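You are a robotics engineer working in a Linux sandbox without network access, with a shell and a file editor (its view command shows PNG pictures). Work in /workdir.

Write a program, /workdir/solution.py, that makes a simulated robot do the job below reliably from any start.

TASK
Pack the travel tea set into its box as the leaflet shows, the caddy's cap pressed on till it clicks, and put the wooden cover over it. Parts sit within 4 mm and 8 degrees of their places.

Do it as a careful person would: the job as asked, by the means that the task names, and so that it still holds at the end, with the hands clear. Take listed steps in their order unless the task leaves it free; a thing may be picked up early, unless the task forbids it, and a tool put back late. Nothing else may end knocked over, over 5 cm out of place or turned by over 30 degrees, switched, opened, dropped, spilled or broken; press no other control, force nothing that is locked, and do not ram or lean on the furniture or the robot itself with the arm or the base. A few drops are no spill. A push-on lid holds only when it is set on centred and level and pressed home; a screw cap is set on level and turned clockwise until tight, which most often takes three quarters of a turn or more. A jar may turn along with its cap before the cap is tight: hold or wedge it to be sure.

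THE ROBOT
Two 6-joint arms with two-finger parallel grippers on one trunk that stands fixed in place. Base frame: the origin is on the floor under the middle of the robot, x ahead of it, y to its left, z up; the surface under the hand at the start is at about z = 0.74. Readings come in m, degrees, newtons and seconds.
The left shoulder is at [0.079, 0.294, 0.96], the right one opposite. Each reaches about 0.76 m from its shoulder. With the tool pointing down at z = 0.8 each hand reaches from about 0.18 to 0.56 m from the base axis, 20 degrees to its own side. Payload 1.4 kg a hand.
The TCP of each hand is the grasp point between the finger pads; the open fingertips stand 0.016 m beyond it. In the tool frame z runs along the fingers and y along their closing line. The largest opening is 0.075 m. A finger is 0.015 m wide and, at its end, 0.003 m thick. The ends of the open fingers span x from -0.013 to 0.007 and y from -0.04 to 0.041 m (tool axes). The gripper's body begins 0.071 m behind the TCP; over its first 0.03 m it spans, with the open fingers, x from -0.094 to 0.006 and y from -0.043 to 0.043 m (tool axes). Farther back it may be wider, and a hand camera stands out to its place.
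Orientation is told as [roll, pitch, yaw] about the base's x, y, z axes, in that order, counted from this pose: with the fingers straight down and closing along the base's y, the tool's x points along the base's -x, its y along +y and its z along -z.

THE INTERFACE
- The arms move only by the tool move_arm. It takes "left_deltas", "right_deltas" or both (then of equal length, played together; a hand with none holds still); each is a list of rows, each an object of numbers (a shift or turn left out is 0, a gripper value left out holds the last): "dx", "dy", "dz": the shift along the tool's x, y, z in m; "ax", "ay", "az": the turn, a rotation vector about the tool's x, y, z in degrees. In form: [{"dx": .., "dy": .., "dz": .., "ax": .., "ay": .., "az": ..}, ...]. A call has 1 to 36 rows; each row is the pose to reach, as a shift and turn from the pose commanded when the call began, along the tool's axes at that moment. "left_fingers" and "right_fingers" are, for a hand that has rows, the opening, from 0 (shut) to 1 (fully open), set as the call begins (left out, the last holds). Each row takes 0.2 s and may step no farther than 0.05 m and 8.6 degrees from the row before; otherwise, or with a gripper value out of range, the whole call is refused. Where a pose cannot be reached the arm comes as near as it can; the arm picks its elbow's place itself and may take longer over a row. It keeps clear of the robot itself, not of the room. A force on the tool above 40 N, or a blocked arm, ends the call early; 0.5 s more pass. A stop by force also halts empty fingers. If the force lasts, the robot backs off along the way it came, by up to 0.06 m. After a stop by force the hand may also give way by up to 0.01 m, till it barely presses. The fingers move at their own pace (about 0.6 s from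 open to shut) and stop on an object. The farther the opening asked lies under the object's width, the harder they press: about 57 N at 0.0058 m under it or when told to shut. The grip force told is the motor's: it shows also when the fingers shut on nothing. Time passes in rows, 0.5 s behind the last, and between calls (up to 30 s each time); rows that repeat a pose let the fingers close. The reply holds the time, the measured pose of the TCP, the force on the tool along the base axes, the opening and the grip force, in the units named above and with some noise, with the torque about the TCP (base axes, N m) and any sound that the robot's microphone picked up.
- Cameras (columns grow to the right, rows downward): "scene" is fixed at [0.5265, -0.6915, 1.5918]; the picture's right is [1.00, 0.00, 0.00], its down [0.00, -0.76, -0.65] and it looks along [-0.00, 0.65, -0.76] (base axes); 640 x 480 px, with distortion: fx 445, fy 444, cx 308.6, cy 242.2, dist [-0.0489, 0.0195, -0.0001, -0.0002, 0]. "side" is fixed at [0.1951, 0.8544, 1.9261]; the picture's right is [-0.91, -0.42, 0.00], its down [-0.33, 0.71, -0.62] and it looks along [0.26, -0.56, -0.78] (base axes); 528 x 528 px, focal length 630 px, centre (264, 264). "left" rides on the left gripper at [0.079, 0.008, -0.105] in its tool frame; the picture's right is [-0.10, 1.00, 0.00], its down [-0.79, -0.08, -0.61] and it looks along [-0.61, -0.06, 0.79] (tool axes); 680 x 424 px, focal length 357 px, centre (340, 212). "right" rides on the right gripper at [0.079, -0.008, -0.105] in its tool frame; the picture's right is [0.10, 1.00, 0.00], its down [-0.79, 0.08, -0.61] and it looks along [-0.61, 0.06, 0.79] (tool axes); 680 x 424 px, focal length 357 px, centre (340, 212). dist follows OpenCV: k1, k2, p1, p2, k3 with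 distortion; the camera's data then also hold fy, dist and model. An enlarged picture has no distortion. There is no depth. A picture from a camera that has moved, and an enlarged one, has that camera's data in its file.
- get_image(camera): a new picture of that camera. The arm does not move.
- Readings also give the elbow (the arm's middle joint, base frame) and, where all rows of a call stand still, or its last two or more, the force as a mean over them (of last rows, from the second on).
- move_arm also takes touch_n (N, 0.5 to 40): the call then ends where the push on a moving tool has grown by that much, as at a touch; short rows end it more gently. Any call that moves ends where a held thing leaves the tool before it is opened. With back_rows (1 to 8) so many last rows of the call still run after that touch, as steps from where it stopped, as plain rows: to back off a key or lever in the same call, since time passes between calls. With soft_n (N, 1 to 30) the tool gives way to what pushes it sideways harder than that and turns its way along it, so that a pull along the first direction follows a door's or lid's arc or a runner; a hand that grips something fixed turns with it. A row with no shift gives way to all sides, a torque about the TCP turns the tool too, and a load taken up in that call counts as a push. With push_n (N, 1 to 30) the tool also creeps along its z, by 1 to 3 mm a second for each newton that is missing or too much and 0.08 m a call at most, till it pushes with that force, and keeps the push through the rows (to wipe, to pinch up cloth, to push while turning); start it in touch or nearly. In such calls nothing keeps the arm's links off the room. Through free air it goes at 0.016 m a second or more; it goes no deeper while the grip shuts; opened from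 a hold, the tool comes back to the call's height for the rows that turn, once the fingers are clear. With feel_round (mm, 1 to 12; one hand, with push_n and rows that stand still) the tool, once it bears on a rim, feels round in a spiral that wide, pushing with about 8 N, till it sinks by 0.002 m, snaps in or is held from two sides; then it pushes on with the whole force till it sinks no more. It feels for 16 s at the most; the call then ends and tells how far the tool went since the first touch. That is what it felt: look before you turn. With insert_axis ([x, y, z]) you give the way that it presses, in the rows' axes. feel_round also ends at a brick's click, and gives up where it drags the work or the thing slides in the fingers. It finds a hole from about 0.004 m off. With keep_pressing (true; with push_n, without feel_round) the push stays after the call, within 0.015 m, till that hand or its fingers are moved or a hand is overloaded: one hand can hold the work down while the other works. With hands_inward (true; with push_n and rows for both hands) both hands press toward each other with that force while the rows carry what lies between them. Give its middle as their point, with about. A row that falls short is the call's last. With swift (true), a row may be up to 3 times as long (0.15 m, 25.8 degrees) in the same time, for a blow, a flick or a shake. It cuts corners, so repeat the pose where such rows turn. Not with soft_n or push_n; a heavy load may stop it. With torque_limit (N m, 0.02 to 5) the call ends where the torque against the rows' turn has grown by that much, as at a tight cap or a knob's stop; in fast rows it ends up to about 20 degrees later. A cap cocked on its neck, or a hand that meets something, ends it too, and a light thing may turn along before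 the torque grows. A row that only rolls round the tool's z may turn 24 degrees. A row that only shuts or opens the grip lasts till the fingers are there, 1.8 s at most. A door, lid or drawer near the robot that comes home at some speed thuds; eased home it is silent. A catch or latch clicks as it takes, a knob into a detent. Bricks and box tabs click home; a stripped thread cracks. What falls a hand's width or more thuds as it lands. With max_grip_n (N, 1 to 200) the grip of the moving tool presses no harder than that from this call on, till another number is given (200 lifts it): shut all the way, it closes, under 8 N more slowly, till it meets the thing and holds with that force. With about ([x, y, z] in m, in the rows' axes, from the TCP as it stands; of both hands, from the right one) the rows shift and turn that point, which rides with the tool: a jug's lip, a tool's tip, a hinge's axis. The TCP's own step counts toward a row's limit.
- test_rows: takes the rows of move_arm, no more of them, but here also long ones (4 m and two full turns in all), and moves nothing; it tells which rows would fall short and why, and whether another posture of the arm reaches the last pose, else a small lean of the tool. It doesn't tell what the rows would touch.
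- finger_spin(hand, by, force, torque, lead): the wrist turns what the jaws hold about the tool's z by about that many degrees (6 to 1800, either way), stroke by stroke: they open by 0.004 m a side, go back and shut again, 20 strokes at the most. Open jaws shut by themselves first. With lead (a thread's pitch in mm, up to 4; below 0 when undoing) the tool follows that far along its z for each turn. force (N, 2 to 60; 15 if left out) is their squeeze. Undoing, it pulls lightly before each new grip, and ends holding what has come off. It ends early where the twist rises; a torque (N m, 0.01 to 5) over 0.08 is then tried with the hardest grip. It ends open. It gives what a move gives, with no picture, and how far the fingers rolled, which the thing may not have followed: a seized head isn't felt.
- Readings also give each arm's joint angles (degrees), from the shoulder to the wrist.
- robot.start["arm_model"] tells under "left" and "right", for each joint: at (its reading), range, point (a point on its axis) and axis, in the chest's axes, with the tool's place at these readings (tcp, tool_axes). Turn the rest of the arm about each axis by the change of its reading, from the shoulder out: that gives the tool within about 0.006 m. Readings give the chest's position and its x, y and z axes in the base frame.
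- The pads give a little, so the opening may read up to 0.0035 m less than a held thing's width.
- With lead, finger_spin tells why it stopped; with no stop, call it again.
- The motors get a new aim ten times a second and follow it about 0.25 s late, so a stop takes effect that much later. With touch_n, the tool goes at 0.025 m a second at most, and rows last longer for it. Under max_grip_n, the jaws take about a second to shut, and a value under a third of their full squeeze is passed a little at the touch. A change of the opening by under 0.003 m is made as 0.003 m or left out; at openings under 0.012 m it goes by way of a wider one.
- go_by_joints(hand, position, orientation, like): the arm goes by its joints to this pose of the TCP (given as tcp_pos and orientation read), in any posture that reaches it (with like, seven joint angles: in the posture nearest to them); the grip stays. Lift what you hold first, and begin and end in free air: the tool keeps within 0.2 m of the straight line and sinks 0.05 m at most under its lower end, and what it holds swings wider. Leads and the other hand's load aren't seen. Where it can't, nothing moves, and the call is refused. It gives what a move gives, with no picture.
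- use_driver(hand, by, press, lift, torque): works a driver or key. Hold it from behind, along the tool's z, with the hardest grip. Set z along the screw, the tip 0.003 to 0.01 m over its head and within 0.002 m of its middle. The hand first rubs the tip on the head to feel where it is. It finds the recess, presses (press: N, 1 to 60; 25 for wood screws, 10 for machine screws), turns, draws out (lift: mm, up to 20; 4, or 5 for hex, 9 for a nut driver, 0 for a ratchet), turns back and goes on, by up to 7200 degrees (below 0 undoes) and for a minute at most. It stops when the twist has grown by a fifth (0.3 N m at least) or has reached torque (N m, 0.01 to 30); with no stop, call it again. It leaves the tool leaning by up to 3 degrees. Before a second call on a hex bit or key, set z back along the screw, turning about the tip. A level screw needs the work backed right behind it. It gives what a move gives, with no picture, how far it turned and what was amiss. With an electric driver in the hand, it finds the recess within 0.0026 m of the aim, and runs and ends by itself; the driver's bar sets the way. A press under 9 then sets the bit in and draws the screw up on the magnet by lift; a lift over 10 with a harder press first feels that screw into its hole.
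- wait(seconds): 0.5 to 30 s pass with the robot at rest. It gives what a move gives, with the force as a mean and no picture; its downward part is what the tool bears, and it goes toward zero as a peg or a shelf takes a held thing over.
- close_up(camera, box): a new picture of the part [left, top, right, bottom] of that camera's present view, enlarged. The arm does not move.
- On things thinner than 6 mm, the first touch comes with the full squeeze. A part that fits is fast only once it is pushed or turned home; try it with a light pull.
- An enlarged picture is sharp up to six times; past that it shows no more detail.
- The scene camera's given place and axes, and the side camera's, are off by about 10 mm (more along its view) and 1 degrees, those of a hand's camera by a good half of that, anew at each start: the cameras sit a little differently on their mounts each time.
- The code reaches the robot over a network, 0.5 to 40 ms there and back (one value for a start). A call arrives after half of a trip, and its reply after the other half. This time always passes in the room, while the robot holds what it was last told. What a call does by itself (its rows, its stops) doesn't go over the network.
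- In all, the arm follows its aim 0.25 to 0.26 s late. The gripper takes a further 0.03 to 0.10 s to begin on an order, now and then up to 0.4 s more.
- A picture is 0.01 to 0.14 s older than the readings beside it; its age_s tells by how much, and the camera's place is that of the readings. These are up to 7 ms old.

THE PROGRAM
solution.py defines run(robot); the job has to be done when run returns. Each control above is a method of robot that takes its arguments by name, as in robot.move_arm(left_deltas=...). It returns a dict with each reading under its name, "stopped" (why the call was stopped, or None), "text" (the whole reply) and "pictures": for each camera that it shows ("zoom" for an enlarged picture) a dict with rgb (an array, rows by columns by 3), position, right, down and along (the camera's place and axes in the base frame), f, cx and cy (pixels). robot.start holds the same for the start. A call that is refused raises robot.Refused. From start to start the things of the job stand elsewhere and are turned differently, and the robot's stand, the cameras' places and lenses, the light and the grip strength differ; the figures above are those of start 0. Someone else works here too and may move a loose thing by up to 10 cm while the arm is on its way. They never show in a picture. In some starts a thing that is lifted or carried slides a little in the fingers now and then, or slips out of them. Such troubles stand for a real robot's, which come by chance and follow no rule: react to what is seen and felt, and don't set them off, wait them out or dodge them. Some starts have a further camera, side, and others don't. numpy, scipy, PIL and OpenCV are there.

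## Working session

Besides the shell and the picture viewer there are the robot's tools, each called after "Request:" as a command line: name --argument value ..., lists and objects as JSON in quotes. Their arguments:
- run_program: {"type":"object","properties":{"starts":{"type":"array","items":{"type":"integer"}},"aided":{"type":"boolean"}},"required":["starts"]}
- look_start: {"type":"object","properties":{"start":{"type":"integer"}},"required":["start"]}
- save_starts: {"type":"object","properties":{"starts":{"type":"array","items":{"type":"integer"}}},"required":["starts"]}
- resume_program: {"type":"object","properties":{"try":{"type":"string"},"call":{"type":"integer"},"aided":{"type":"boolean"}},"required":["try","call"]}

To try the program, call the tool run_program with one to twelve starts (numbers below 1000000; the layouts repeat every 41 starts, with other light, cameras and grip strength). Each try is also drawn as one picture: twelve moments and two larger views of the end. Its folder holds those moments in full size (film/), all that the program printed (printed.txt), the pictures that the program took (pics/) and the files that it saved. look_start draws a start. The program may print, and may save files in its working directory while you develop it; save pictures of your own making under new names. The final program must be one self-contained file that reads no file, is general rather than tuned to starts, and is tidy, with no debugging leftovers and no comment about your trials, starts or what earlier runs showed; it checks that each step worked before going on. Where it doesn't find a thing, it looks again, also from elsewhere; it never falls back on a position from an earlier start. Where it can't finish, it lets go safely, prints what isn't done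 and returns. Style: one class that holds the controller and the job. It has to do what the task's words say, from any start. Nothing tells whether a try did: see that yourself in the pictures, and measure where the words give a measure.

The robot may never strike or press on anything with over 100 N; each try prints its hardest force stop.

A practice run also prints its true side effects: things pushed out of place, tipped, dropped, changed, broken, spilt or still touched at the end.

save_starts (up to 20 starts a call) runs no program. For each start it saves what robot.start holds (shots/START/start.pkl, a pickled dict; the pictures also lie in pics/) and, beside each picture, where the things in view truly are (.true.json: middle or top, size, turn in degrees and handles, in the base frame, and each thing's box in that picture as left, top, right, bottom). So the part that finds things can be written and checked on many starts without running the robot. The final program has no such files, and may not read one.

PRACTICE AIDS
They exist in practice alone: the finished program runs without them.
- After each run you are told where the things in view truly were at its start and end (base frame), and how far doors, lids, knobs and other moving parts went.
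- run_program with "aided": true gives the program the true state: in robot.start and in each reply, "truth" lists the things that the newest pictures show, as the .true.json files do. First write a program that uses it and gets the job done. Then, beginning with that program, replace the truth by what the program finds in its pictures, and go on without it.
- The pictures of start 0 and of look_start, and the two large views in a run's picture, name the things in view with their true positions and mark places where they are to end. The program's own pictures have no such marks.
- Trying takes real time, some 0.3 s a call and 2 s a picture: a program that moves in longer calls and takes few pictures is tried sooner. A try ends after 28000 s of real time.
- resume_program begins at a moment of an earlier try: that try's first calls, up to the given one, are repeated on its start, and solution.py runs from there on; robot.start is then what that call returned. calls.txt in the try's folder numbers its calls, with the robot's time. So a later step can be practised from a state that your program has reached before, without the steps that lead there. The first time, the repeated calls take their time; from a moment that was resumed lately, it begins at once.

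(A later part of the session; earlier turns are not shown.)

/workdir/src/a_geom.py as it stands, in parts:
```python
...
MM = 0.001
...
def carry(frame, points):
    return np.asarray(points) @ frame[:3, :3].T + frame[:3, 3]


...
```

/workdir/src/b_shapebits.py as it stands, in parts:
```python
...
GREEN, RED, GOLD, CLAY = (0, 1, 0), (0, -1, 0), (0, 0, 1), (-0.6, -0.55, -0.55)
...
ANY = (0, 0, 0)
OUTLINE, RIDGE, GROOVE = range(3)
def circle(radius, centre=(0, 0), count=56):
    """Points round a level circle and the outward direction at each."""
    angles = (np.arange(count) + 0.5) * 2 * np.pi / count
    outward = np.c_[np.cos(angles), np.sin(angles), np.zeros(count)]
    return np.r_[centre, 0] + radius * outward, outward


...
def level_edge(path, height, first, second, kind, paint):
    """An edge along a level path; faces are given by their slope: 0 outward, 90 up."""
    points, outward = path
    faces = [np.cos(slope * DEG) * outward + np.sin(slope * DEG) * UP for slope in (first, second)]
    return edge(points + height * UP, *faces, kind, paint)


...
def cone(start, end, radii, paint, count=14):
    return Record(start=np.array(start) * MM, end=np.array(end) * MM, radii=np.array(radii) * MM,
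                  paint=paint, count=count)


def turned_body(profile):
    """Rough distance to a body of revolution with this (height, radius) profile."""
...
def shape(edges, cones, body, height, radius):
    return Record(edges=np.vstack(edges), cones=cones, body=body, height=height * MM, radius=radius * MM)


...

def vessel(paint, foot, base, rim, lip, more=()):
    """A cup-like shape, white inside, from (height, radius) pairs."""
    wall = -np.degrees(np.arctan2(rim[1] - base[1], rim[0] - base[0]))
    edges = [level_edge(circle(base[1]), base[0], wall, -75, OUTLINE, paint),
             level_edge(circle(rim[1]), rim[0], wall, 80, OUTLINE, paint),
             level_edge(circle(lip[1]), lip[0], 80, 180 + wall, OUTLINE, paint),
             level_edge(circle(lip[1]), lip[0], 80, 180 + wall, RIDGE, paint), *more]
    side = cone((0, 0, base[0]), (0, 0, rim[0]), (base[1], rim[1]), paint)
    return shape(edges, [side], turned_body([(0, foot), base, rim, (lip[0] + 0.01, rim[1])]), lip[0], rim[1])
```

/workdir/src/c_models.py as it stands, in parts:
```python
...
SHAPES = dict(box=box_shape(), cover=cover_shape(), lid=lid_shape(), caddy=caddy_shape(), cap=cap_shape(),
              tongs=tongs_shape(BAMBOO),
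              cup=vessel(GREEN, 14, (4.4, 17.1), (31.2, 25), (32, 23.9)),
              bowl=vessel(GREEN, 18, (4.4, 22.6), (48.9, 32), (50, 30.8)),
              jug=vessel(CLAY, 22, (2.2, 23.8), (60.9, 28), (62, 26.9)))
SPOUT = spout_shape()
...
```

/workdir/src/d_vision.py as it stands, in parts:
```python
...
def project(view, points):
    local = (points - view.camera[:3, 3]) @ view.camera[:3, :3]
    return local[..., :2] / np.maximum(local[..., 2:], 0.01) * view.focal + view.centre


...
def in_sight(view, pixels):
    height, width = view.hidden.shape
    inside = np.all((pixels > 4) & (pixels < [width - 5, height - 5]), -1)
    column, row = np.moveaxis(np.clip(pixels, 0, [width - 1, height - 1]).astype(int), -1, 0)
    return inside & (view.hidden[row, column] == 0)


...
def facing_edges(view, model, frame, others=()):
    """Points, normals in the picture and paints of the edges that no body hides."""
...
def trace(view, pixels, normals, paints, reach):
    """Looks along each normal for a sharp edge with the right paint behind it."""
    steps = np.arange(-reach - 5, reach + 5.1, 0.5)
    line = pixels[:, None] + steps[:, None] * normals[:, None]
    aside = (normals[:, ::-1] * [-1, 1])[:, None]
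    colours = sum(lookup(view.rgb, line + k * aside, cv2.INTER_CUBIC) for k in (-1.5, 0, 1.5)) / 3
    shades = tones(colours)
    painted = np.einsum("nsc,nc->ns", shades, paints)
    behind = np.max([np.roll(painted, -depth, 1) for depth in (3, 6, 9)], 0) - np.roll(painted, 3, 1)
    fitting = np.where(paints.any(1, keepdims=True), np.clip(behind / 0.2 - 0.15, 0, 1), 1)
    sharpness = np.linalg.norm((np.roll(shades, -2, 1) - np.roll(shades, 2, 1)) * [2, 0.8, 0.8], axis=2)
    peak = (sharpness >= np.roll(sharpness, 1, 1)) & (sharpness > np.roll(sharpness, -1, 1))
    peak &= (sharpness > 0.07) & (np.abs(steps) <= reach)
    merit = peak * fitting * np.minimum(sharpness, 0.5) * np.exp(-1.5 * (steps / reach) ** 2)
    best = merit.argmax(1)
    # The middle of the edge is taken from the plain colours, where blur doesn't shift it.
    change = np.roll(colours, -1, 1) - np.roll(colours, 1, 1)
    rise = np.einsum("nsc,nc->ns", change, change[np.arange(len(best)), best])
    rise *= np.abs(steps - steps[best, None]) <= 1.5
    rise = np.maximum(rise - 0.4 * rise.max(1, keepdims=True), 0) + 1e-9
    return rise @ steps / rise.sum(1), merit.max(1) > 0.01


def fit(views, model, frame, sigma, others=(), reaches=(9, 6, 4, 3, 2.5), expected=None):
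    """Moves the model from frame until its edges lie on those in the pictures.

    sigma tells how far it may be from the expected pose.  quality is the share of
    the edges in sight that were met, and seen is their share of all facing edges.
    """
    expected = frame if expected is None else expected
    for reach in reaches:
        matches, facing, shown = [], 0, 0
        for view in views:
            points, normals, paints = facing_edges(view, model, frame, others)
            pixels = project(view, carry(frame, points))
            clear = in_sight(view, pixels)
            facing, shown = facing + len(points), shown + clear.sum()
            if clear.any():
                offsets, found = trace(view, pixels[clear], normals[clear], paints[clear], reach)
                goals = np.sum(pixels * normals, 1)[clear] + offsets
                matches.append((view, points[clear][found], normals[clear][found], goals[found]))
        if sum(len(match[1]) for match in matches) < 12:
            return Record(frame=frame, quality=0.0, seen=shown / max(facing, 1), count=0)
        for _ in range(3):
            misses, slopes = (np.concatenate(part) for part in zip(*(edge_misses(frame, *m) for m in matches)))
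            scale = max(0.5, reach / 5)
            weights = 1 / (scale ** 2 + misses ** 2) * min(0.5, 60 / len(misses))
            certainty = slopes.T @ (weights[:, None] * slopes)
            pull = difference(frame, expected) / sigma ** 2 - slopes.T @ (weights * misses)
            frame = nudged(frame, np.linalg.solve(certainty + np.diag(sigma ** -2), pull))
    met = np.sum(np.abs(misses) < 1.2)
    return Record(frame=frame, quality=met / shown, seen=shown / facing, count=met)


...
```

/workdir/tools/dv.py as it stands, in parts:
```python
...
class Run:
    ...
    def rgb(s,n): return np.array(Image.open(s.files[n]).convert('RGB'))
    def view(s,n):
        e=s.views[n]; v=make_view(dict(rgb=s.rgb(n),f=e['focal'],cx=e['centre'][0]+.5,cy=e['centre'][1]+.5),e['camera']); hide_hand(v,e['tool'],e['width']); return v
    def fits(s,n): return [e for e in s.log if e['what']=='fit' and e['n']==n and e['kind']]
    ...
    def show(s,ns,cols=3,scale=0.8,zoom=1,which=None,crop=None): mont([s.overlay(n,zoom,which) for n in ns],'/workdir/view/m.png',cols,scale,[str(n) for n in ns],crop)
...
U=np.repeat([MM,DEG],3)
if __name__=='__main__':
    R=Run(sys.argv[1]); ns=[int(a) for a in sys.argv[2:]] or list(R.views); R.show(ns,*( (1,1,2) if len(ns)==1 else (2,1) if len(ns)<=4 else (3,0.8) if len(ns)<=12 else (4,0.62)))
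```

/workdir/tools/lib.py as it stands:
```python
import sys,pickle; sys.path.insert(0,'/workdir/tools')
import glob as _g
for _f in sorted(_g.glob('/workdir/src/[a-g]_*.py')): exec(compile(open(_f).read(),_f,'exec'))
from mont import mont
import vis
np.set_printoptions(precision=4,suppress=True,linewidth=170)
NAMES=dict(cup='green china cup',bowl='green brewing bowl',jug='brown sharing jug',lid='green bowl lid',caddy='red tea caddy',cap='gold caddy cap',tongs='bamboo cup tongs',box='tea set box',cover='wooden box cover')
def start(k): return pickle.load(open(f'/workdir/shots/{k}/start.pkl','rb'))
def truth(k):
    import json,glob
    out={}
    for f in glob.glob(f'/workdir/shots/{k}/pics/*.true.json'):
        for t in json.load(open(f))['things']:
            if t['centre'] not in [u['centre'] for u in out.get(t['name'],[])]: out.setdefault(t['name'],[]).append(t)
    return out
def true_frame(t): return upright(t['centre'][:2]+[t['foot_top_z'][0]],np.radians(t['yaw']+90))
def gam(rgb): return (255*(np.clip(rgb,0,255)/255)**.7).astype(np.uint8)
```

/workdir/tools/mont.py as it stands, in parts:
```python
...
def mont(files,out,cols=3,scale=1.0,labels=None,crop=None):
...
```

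View /workdir/runs/011_start0/film.png

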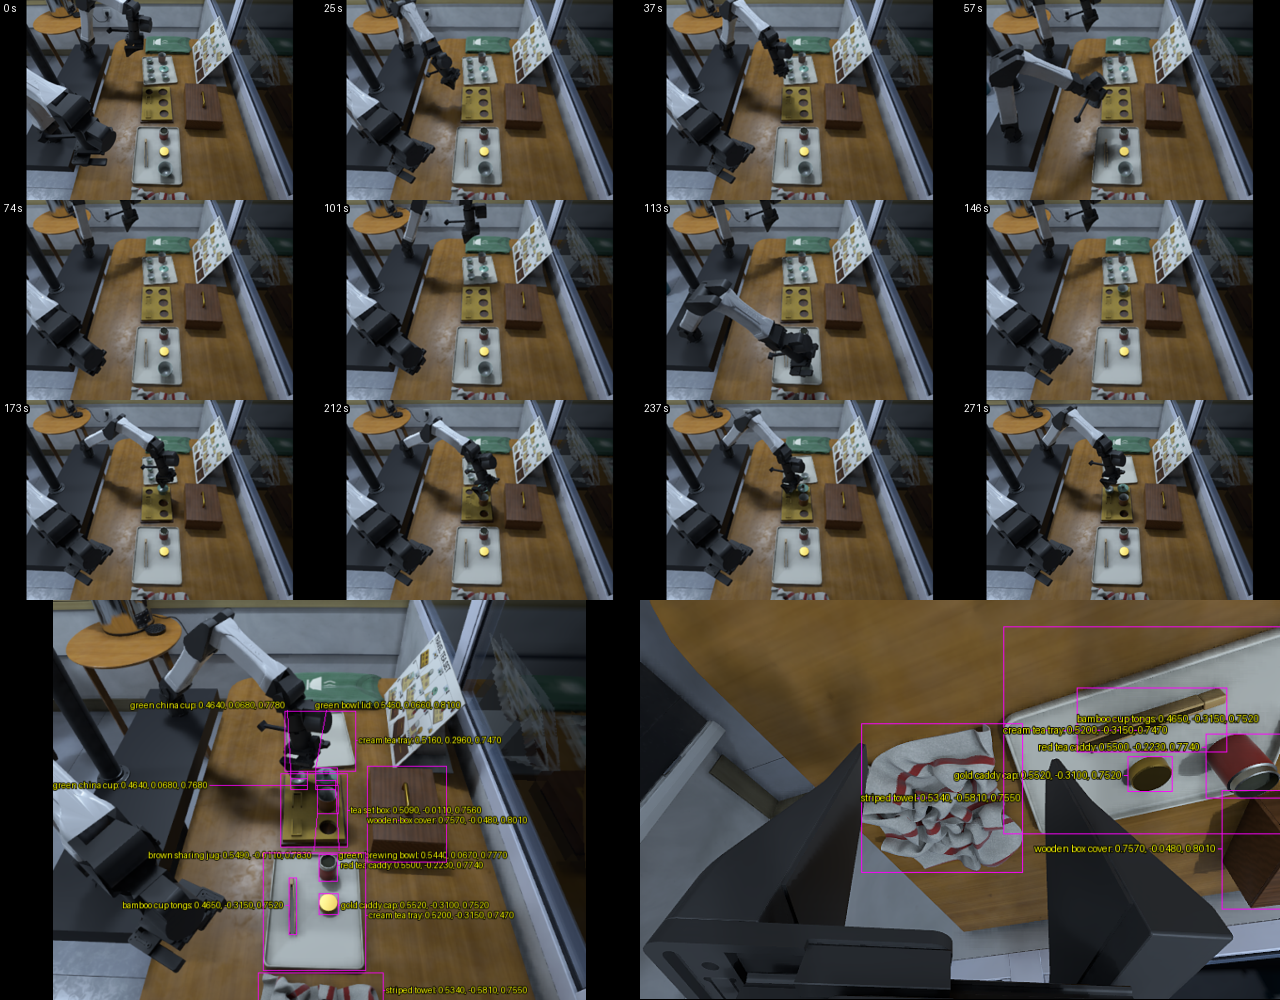

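```bash
cd /workdir/tools; python - <<'P'
from dv import *
R=Run('011_start0')
for n in R.views:
    if n>45:
        print(n,R.views[n]['hand'][0],R.views[n]['load'],' '.join(f"{e['kind']}:{e['match']['quality']:.2f}/{e['match']['seen']:.2f}" for e in R.fits(n)[-7:]))
R.show([52,59,66,70,86,90,106,110,123,135,142,146],3,0.8)
P
```

```text
46 l None cup:0.77/1.00
47 l None cup:0.84/1.00
48 l None lid:0.90/0.97
49 l None cup:1.00/1.00
50 l None cup:1.00/0.77
53 r None jug:0.00/0.00 cup:0.00/0.00 cup:0.00/0.00 lid:0.00/0.00 cup:0.00/0.00 cup:0.00/0.00 bowl:0.69/0.81
55 r None bowl:0.74/0.96
59 r bowl bowl:0.78/0.68
61 r bowl bowl:0.78/0.69 box:0.81/0.22
63 r bowl bowl:0.78/0.68 box:0.78/0.30
65 r bowl bowl:0.76/0.69 box:0.74/0.29
70 r None box:0.76/0.11 bowl:0.64/0.95 bowl:0.64/0.95
73 l None jug:0.64/0.82 cup:0.76/1.00 cup:0.00/0.00 lid:0.97/0.85 cup:0.00/0.00 cup:0.00/0.00 lid:0.97/0.85
75 l None lid:0.96/1.00
79 l lid lid:0.88/0.61
81 l lid lid:0.90/0.61 box:0.94/0.57 bowl:0.78/0.93
83 l lid lid:0.88/0.61 box:0.91/0.57 bowl:0.92/1.00
85 l lid lid:0.84/0.61 box:0.91/0.58 bowl:0.85/1.00
90 l None box:0.96/0.55 bowl:0.53/0.75 lid:0.93/1.00 lid:0.93/1.00
92 l None 
93 l None jug:0.75/0.87
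95 l None cap:0.96/1.00 jug:0.69/0.81 cup:0.69/0.62 cup:0.67/0.75 cup:0.74/0.71 cup:0.00/0.00 jug:0.70/0.81
97 l None jug:0.68/0.87
101 l jug jug:0.68/0.74
103 l jug jug:0.55/0.72 jug:0.55/0.72 jug:0.27/0.81 jug:0.22/0.67 jug:0.36/0.71 jug:0.42/0.79 box:0.94/0.38
105 l jug jug:0.52/0.73 jug:0.29/0.72 jug:0.37/0.83 jug:0.51/0.66 jug:0.49/0.73 jug:0.51/0.79 box:0.85/0.43
110 l None box:0.90/0.39 jug:0.54/0.89 jug:0.50/0.86
112 l None tongs:0.00/0.00 cap:0.00/0.00 cup:0.78/0.92 cup:0.72/1.00 cup:0.72/0.41 cup:0.00/0.00 cup:0.75/1.00
114 l None cup:0.69/1.00
118 l cup cup:0.70/0.75
120 l cup cup:0.75/0.75 box:0.97/0.65
122 l cup cup:0.78/0.75 box:0.94/0.67
127 l None box:0.92/0.66 cup:0.67/1.00 cup:0.67/1.00
129 l None caddy:0.00/0.00 tongs:0.00/0.00 cap:0.00/0.00 cup:0.74/1.00 cup:0.00/0.00 cup:0.00/0.00 cup:0.74/1.00
131 l None cup:0.77/1.00
135 l cup cup:0.74/0.72
137 l cup cup:0.71/0.72 box:0.93/0.65 cup:0.82/1.00
139 l cup cup:0.56/0.72 box:0.90/0.62 cup:0.82/1.00
141 l cup cup:0.60/0.72 box:0.92/0.62 cup:0.86/1.00
146 l None box:0.90/0.64 cup:0.78/1.00 cup:0.64/1.00 cup:0.64/1.00Traceback (most recent call last):
  File "<stdin>", line 6, in <module>
  File "/workdir/tools/dv.py", line 23, in show
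    def show(s,ns,cols=3,scale=0.8,zoom=1,which=None,crop=None): mont([s.overlay(n,zoom,which) for n in ns],'/workdir/view/m.png',cols,scale,[str(n) for n in ns],crop)
                                                                       ~~~~~~~~~^^^^^^^^^^^^^^
  File "/workdir/tools/dv.py", line 15, in overlay
    v=s.view(n); im=cv2.resize(gam(s.rgb(n)),None,fx=scale,fy=scale,interpolation=cv2.INTER_CUBIC); best=[]
  File "/workdir/tools/dv.py", line 12, in view
    e=s.views[n]; v=make_view(dict(rgb=s.rgb(n),f=e['focal'],cx=e['centre'][0]+.5,cy=e['centre'][1]+.5),e['camera']); hide_hand(v,e['tool'],e['width']); return v
      ~~~~~~~^^^
KeyError: 52
```

```bash
cd /workdir/tools; python - <<'P'
from dv import *
R=Run('011_start0')
R.show([55,65,70,85,90,105,110,141,146],3,0.9)
P
```

```text
(no output)
```

View /workdir/view/m.png

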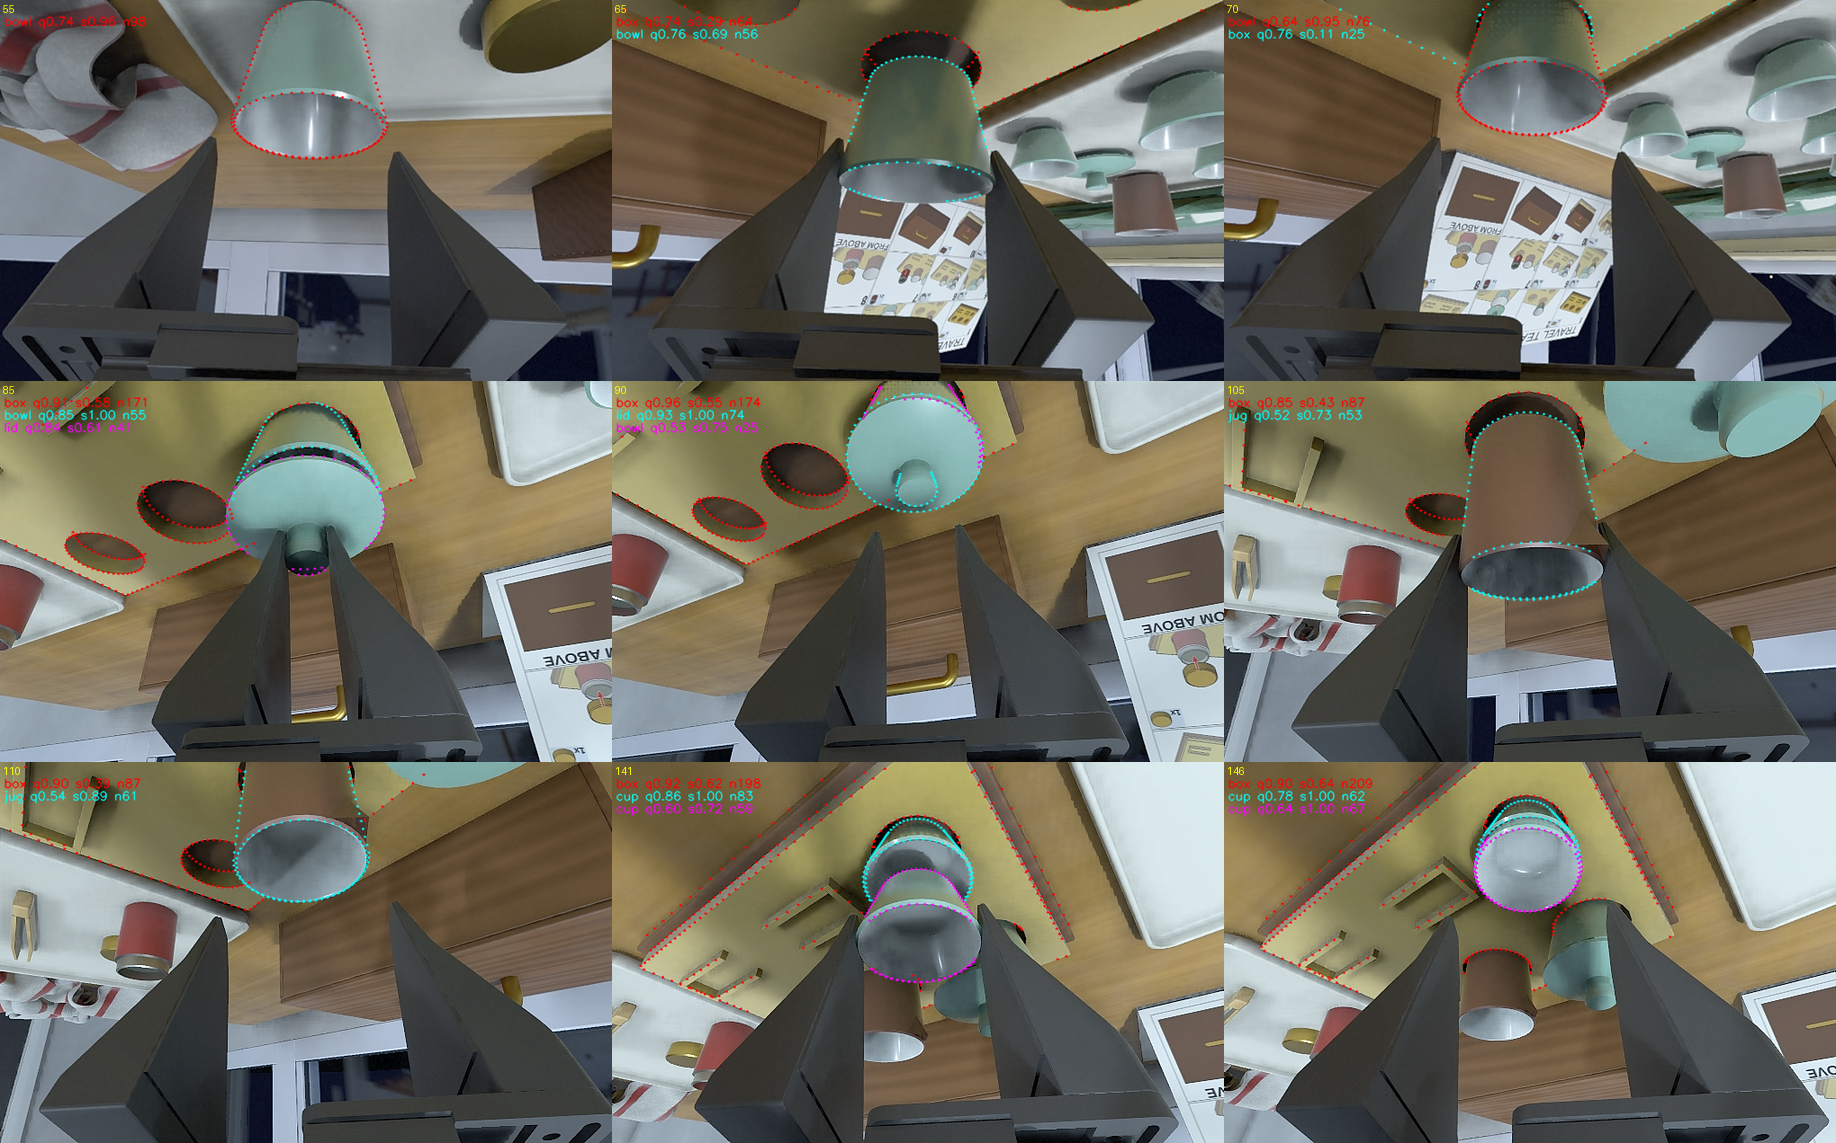

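```bash
cd /workdir/tools; cat > miss.py <<'P'
from dv import *
def missed(R,n,kind,scale=3,size=130,last=-1):
    v=R.view(n); e=max([e for e in R.fits(n) if e['kind']==kind],key=lambda e:e['match']['quality']*e['match']['count']) if last is None else [e for e in R.fits(n) if e['kind']==kind][last]
    others=[(SHAPES[a],b) for a,b in e['others'] if a]
    m=fit([v],SHAPES[kind],e['start'],e['sigma'],others,e['reaches'],e['expected']); f=m.frame
    P,N,C=facing_edges(v,SHAPES[kind],f,others); px=project(v,carry(f,P)); ok=in_sight(v,px); px,N,C=px[ok],N[ok],C[ok]
    off,found=trace(v,px,N,C,4)
    im=cv2.resize(gam(R.rgb(n)),None,fx=scale,fy=scale,interpolation=cv2.INTER_CUBIC)
    for p,nn,o,fo in zip(px,N,off,found):
        q=((p+.5)*scale-.5).round().astype(int); cv2.circle(im,tuple(q),1,(255,0,0) if not fo else (0,255,0) if abs(o)<1.2 else (0,0,255),-1)
        if fo and abs(o)>=1.2: cv2.circle(im,tuple(((p+o*nn+.5)*scale-.5).round().astype(int)),1,(255,255,0),-1)
    c=((px.min(0)+px.max(0))/2*scale).astype(int); s=size*scale; im=np.pad(im,((s,s),(s,s),(0,0)))[c[1]:c[1]+2*s,c[0]:c[0]+2*s].copy()
    cv2.putText(im,f'{n} {kind} q{m.quality:.2f}',(4,30),0,.6,(255,255,0),1,cv2.LINE_AA); return im
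if __name__=='__main__':
    R=Run(sys.argv[1]); ims=[missed(R,int(a.split(':')[0]),a.split(':')[1],last=None,size=110) for a in sys.argv[2:]]
    mont(ims,'/workdir/view/m.png',3,1.0,['']*len(ims),None)
P
python miss.py 011_start0 55:bowl 65:bowl 70:bowl 105:jug 110:jug 114:cup
```

```text
(no output)
```

View /workdir/view/m.png

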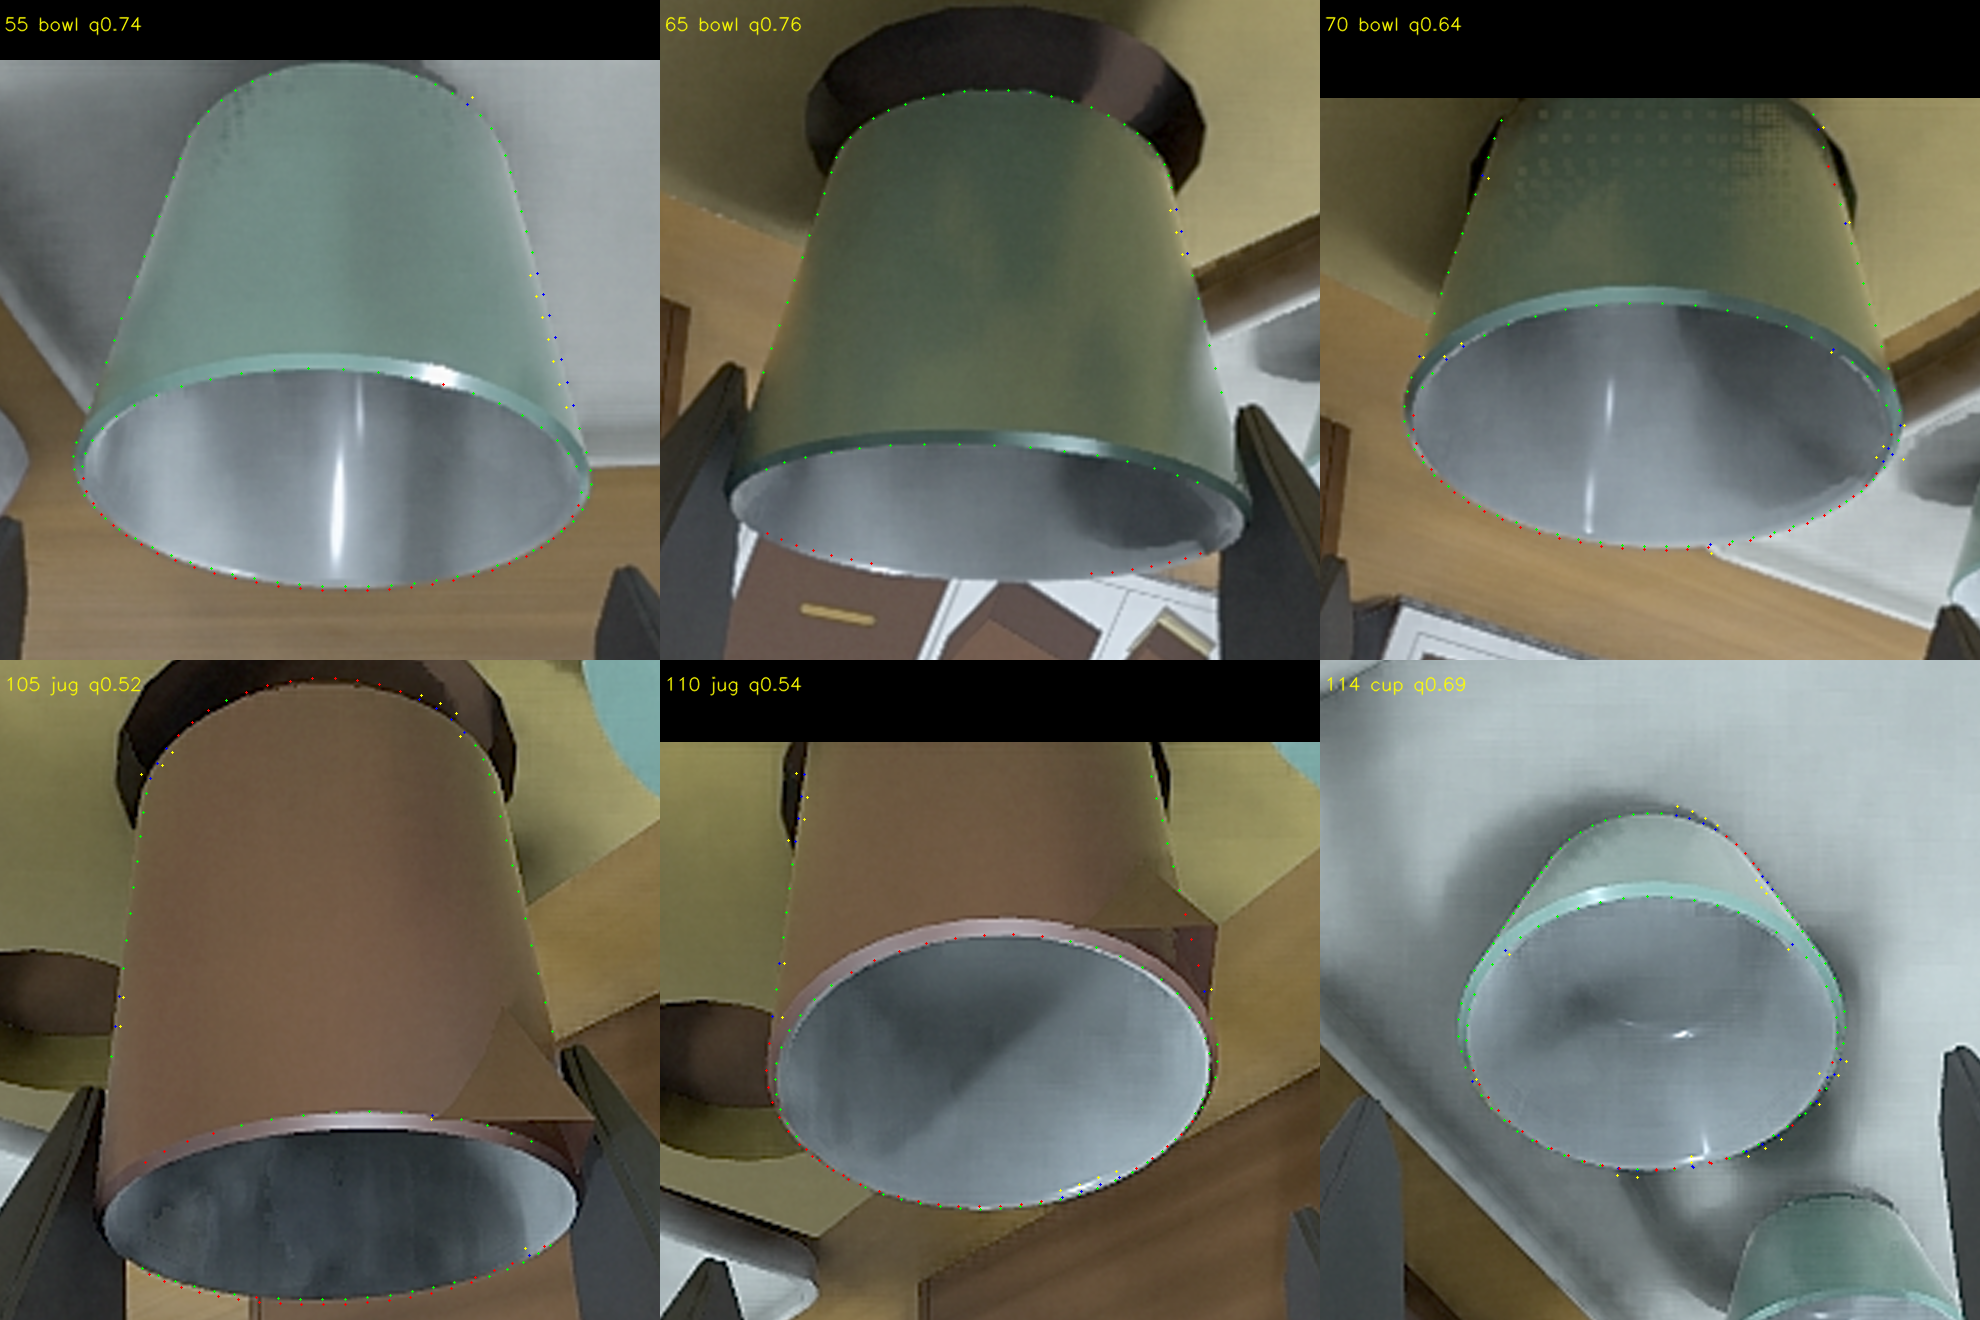

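```bash
cd /workdir; python - <<'P'
import re
s=open('src/b_shapebits.py').read()
old=s[s.index('def vessel'):]
new='''def vessel(paint, lip_paint, foot, base, rim, lip):
    """A cup-like shape, white inside, from (height, radius) pairs."""
    wall = -np.degrees(np.arctan2(rim[1] - base[1], rim[0] - base[0]))
    edges = [level_edge(circle(base[1]), base[0], wall, -75, OUTLINE, paint),
             level_edge(circle(rim[1]), rim[0], wall, 45, OUTLINE, paint),
             level_edge(circle(lip[1]), lip[0], 45, 180 + wall, OUTLINE, ANY),
             level_edge(circle(lip[1]), lip[0], 45, 180 + wall, RIDGE, lip_paint)]
    side = cone((0, 0, base[0]), (0, 0, rim[0]), (base[1], rim[1]), paint)
    return shape(edges, [side], turned_body([(0, foot), base, rim, (lip[0] + 0.01, rim[1])]), lip[0], rim[1])
'''
open('src/b_shapebits.py','w').write(s.replace(old,new))
s=open('src/c_models.py').read()
s=s.replace('vessel(GREEN, 14','vessel(GREEN, GREEN, 14').replace('vessel(GREEN, 18','vessel(GREEN, GREEN, 18').replace('vessel(CLAY, 22','vessel(CLAY, RED, 22')
open('src/c_models.py','w').write(s)
s=open('src/d_vision.py').read()
s=s.replace('''    """Looks along each normal for a sharp edge with the right paint behind it."""''','''    """Looks along each normal for a sharp edge: how far, whether found, whether the paint is right."""''')
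s=s.replace('merit = peak * fitting * np.minimum','merit = peak * (fitting + 0.04) * np.minimum')
s=s.replace('''    return rise @ steps / rise.sum(1), merit.max(1) > 0.01
''','''    return rise @ steps / rise.sum(1), merit.max(1) > 0.01, fitting[np.arange(len(best)), best] > 0.03
''')
s=s.replace('matches, facing, shown = [], 0, 0','matches, proper, facing, shown = [], [], 0, 0')
s=s.replace('offsets, found = trace(','offsets, found, painted = trace(')
s=s.replace('''goals[found]))
''','''goals[found]))
                proper += list(painted[found])
''')
s=s.replace('if sum(len(match[1]) for match in matches) < 12:','if sum(proper) < 12:')
s=s.replace('met = np.sum(np.abs(misses) < 1.2)','met = np.sum((np.abs(misses) < 1.2) & proper)')
open('src/d_vision.py','w').write(s)
P
sed -i 's/off,found=trace/off,found,_=trace/' tools/miss.py
cd tools; cat > refit.py <<'P'
from dv import *
for name in sys.argv[1:]:
    R=Run(name)
    for n in R.views:
        fs=[e for e in R.fits(n) if e['match']['quality']>0.3 and e['kind'] in('cup','bowl','jug')]
        if not fs: continue
        v=R.view(n); out=[]
        for e in fs[:9]:
            m=fit([v],SHAPES[e['kind']],e['start'],e['sigma'],[(SHAPES[a],b) for a,b in e['others'] if a],e['reaches'],e['expected'])
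            out.append(f"{e['kind']}:{e['match']['quality']:.2f}>{m.quality:.2f}({np.linalg.norm(m.frame[:3,3]-e['match']['frame'][:3,3])/MM:.1f})")
        print(n,*out)
P
python refit.py 011_start0
```

```text
37 bowl:0.62>0.68(0.8) jug:0.46>0.49(0.5) jug:0.31>0.44(4.5) cup:0.37>0.31(1.2) cup:0.31>0.33(5.4)
41 bowl:0.80>0.85(0.0)
44 jug:0.73>0.73(0.3) cup:0.73>0.75(0.2) cup:0.70>0.74(1.7) cup:0.33>0.35(0.8) cup:0.65>0.61(0.3) cup:0.66>0.64(0.9)
45 jug:0.71>0.68(0.4)
46 cup:0.77>0.79(0.3)
47 cup:0.84>0.83(0.0)
49 cup:1.00>1.00(0.0)
50 cup:1.00>1.00(0.0)
53 bowl:0.68>0.83(1.0) bowl:0.69>0.83(0.9)
55 bowl:0.74>0.91(0.4)
59 bowl:0.78>0.93(2.1)
61 bowl:0.78>0.99(0.9)
63 bowl:0.78>0.93(0.9)
65 bowl:0.76>0.96(1.1)
70 bowl:0.64>0.75(0.9) bowl:0.64>0.66(1.1)
73 jug:0.64>0.72(0.6) cup:0.76>0.84(0.3)
81 bowl:0.78>0.78(0.1)
83 bowl:0.92>0.86(0.0)
85 bowl:0.85>0.80(0.3)
90 bowl:0.53>0.71(0.8)
93 jug:0.75>0.76(0.2)
95 jug:0.69>0.86(0.4) cup:0.69>0.72(1.9) cup:0.67>0.79(0.5) cup:0.74>0.87(0.0) jug:0.70>0.87(0.4)
97 jug:0.68>0.95(0.6)
101 jug:0.68>0.81(0.9)
103 jug:0.55>0.72(1.2) jug:0.39>0.51(1.9) jug:0.39>0.43(2.6) jug:0.34>0.30(4.2) jug:0.55>0.72(1.2) jug:0.55>0.66(1.8) jug:0.36>0.31(1.5) jug:0.42>0.43(4.0)
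105 jug:0.52>0.67(1.2) jug:0.44>0.56(0.7) jug:0.46>0.34(4.0) jug:0.52>0.67(1.2) jug:0.37>0.35(5.6) jug:0.51>0.68(1.1) jug:0.49>0.55(0.8) jug:0.51>0.59(2.4)
110 jug:0.54>0.78(0.2) jug:0.50>0.65(0.2)
112 cup:0.78>0.92(0.2) cup:0.72>0.74(0.4) cup:0.72>0.72(0.1) cup:0.75>0.74(0.3)
114 cup:0.69>0.74(0.2)
118 cup:0.70>0.89(0.0)
120 cup:0.75>0.90(0.1)
122 cup:0.78>0.94(0.0)
127 cup:0.67>0.63(1.6) cup:0.67>0.65(1.7)
129 cup:0.74>0.77(0.1) cup:0.74>0.77(0.1)
131 cup:0.77>0.84(0.1)
135 cup:0.74>0.93(0.1)
137 cup:0.71>0.86(0.1) cup:0.82>0.82(0.2)
139 cup:0.56>0.71(0.1) cup:0.82>0.82(0.1)
141 cup:0.60>0.70(0.0) cup:0.86>0.87(0.1)
146 cup:0.78>0.86(0.1) cup:0.64>0.58(1.8) cup:0.64>0.67(0.4)
```

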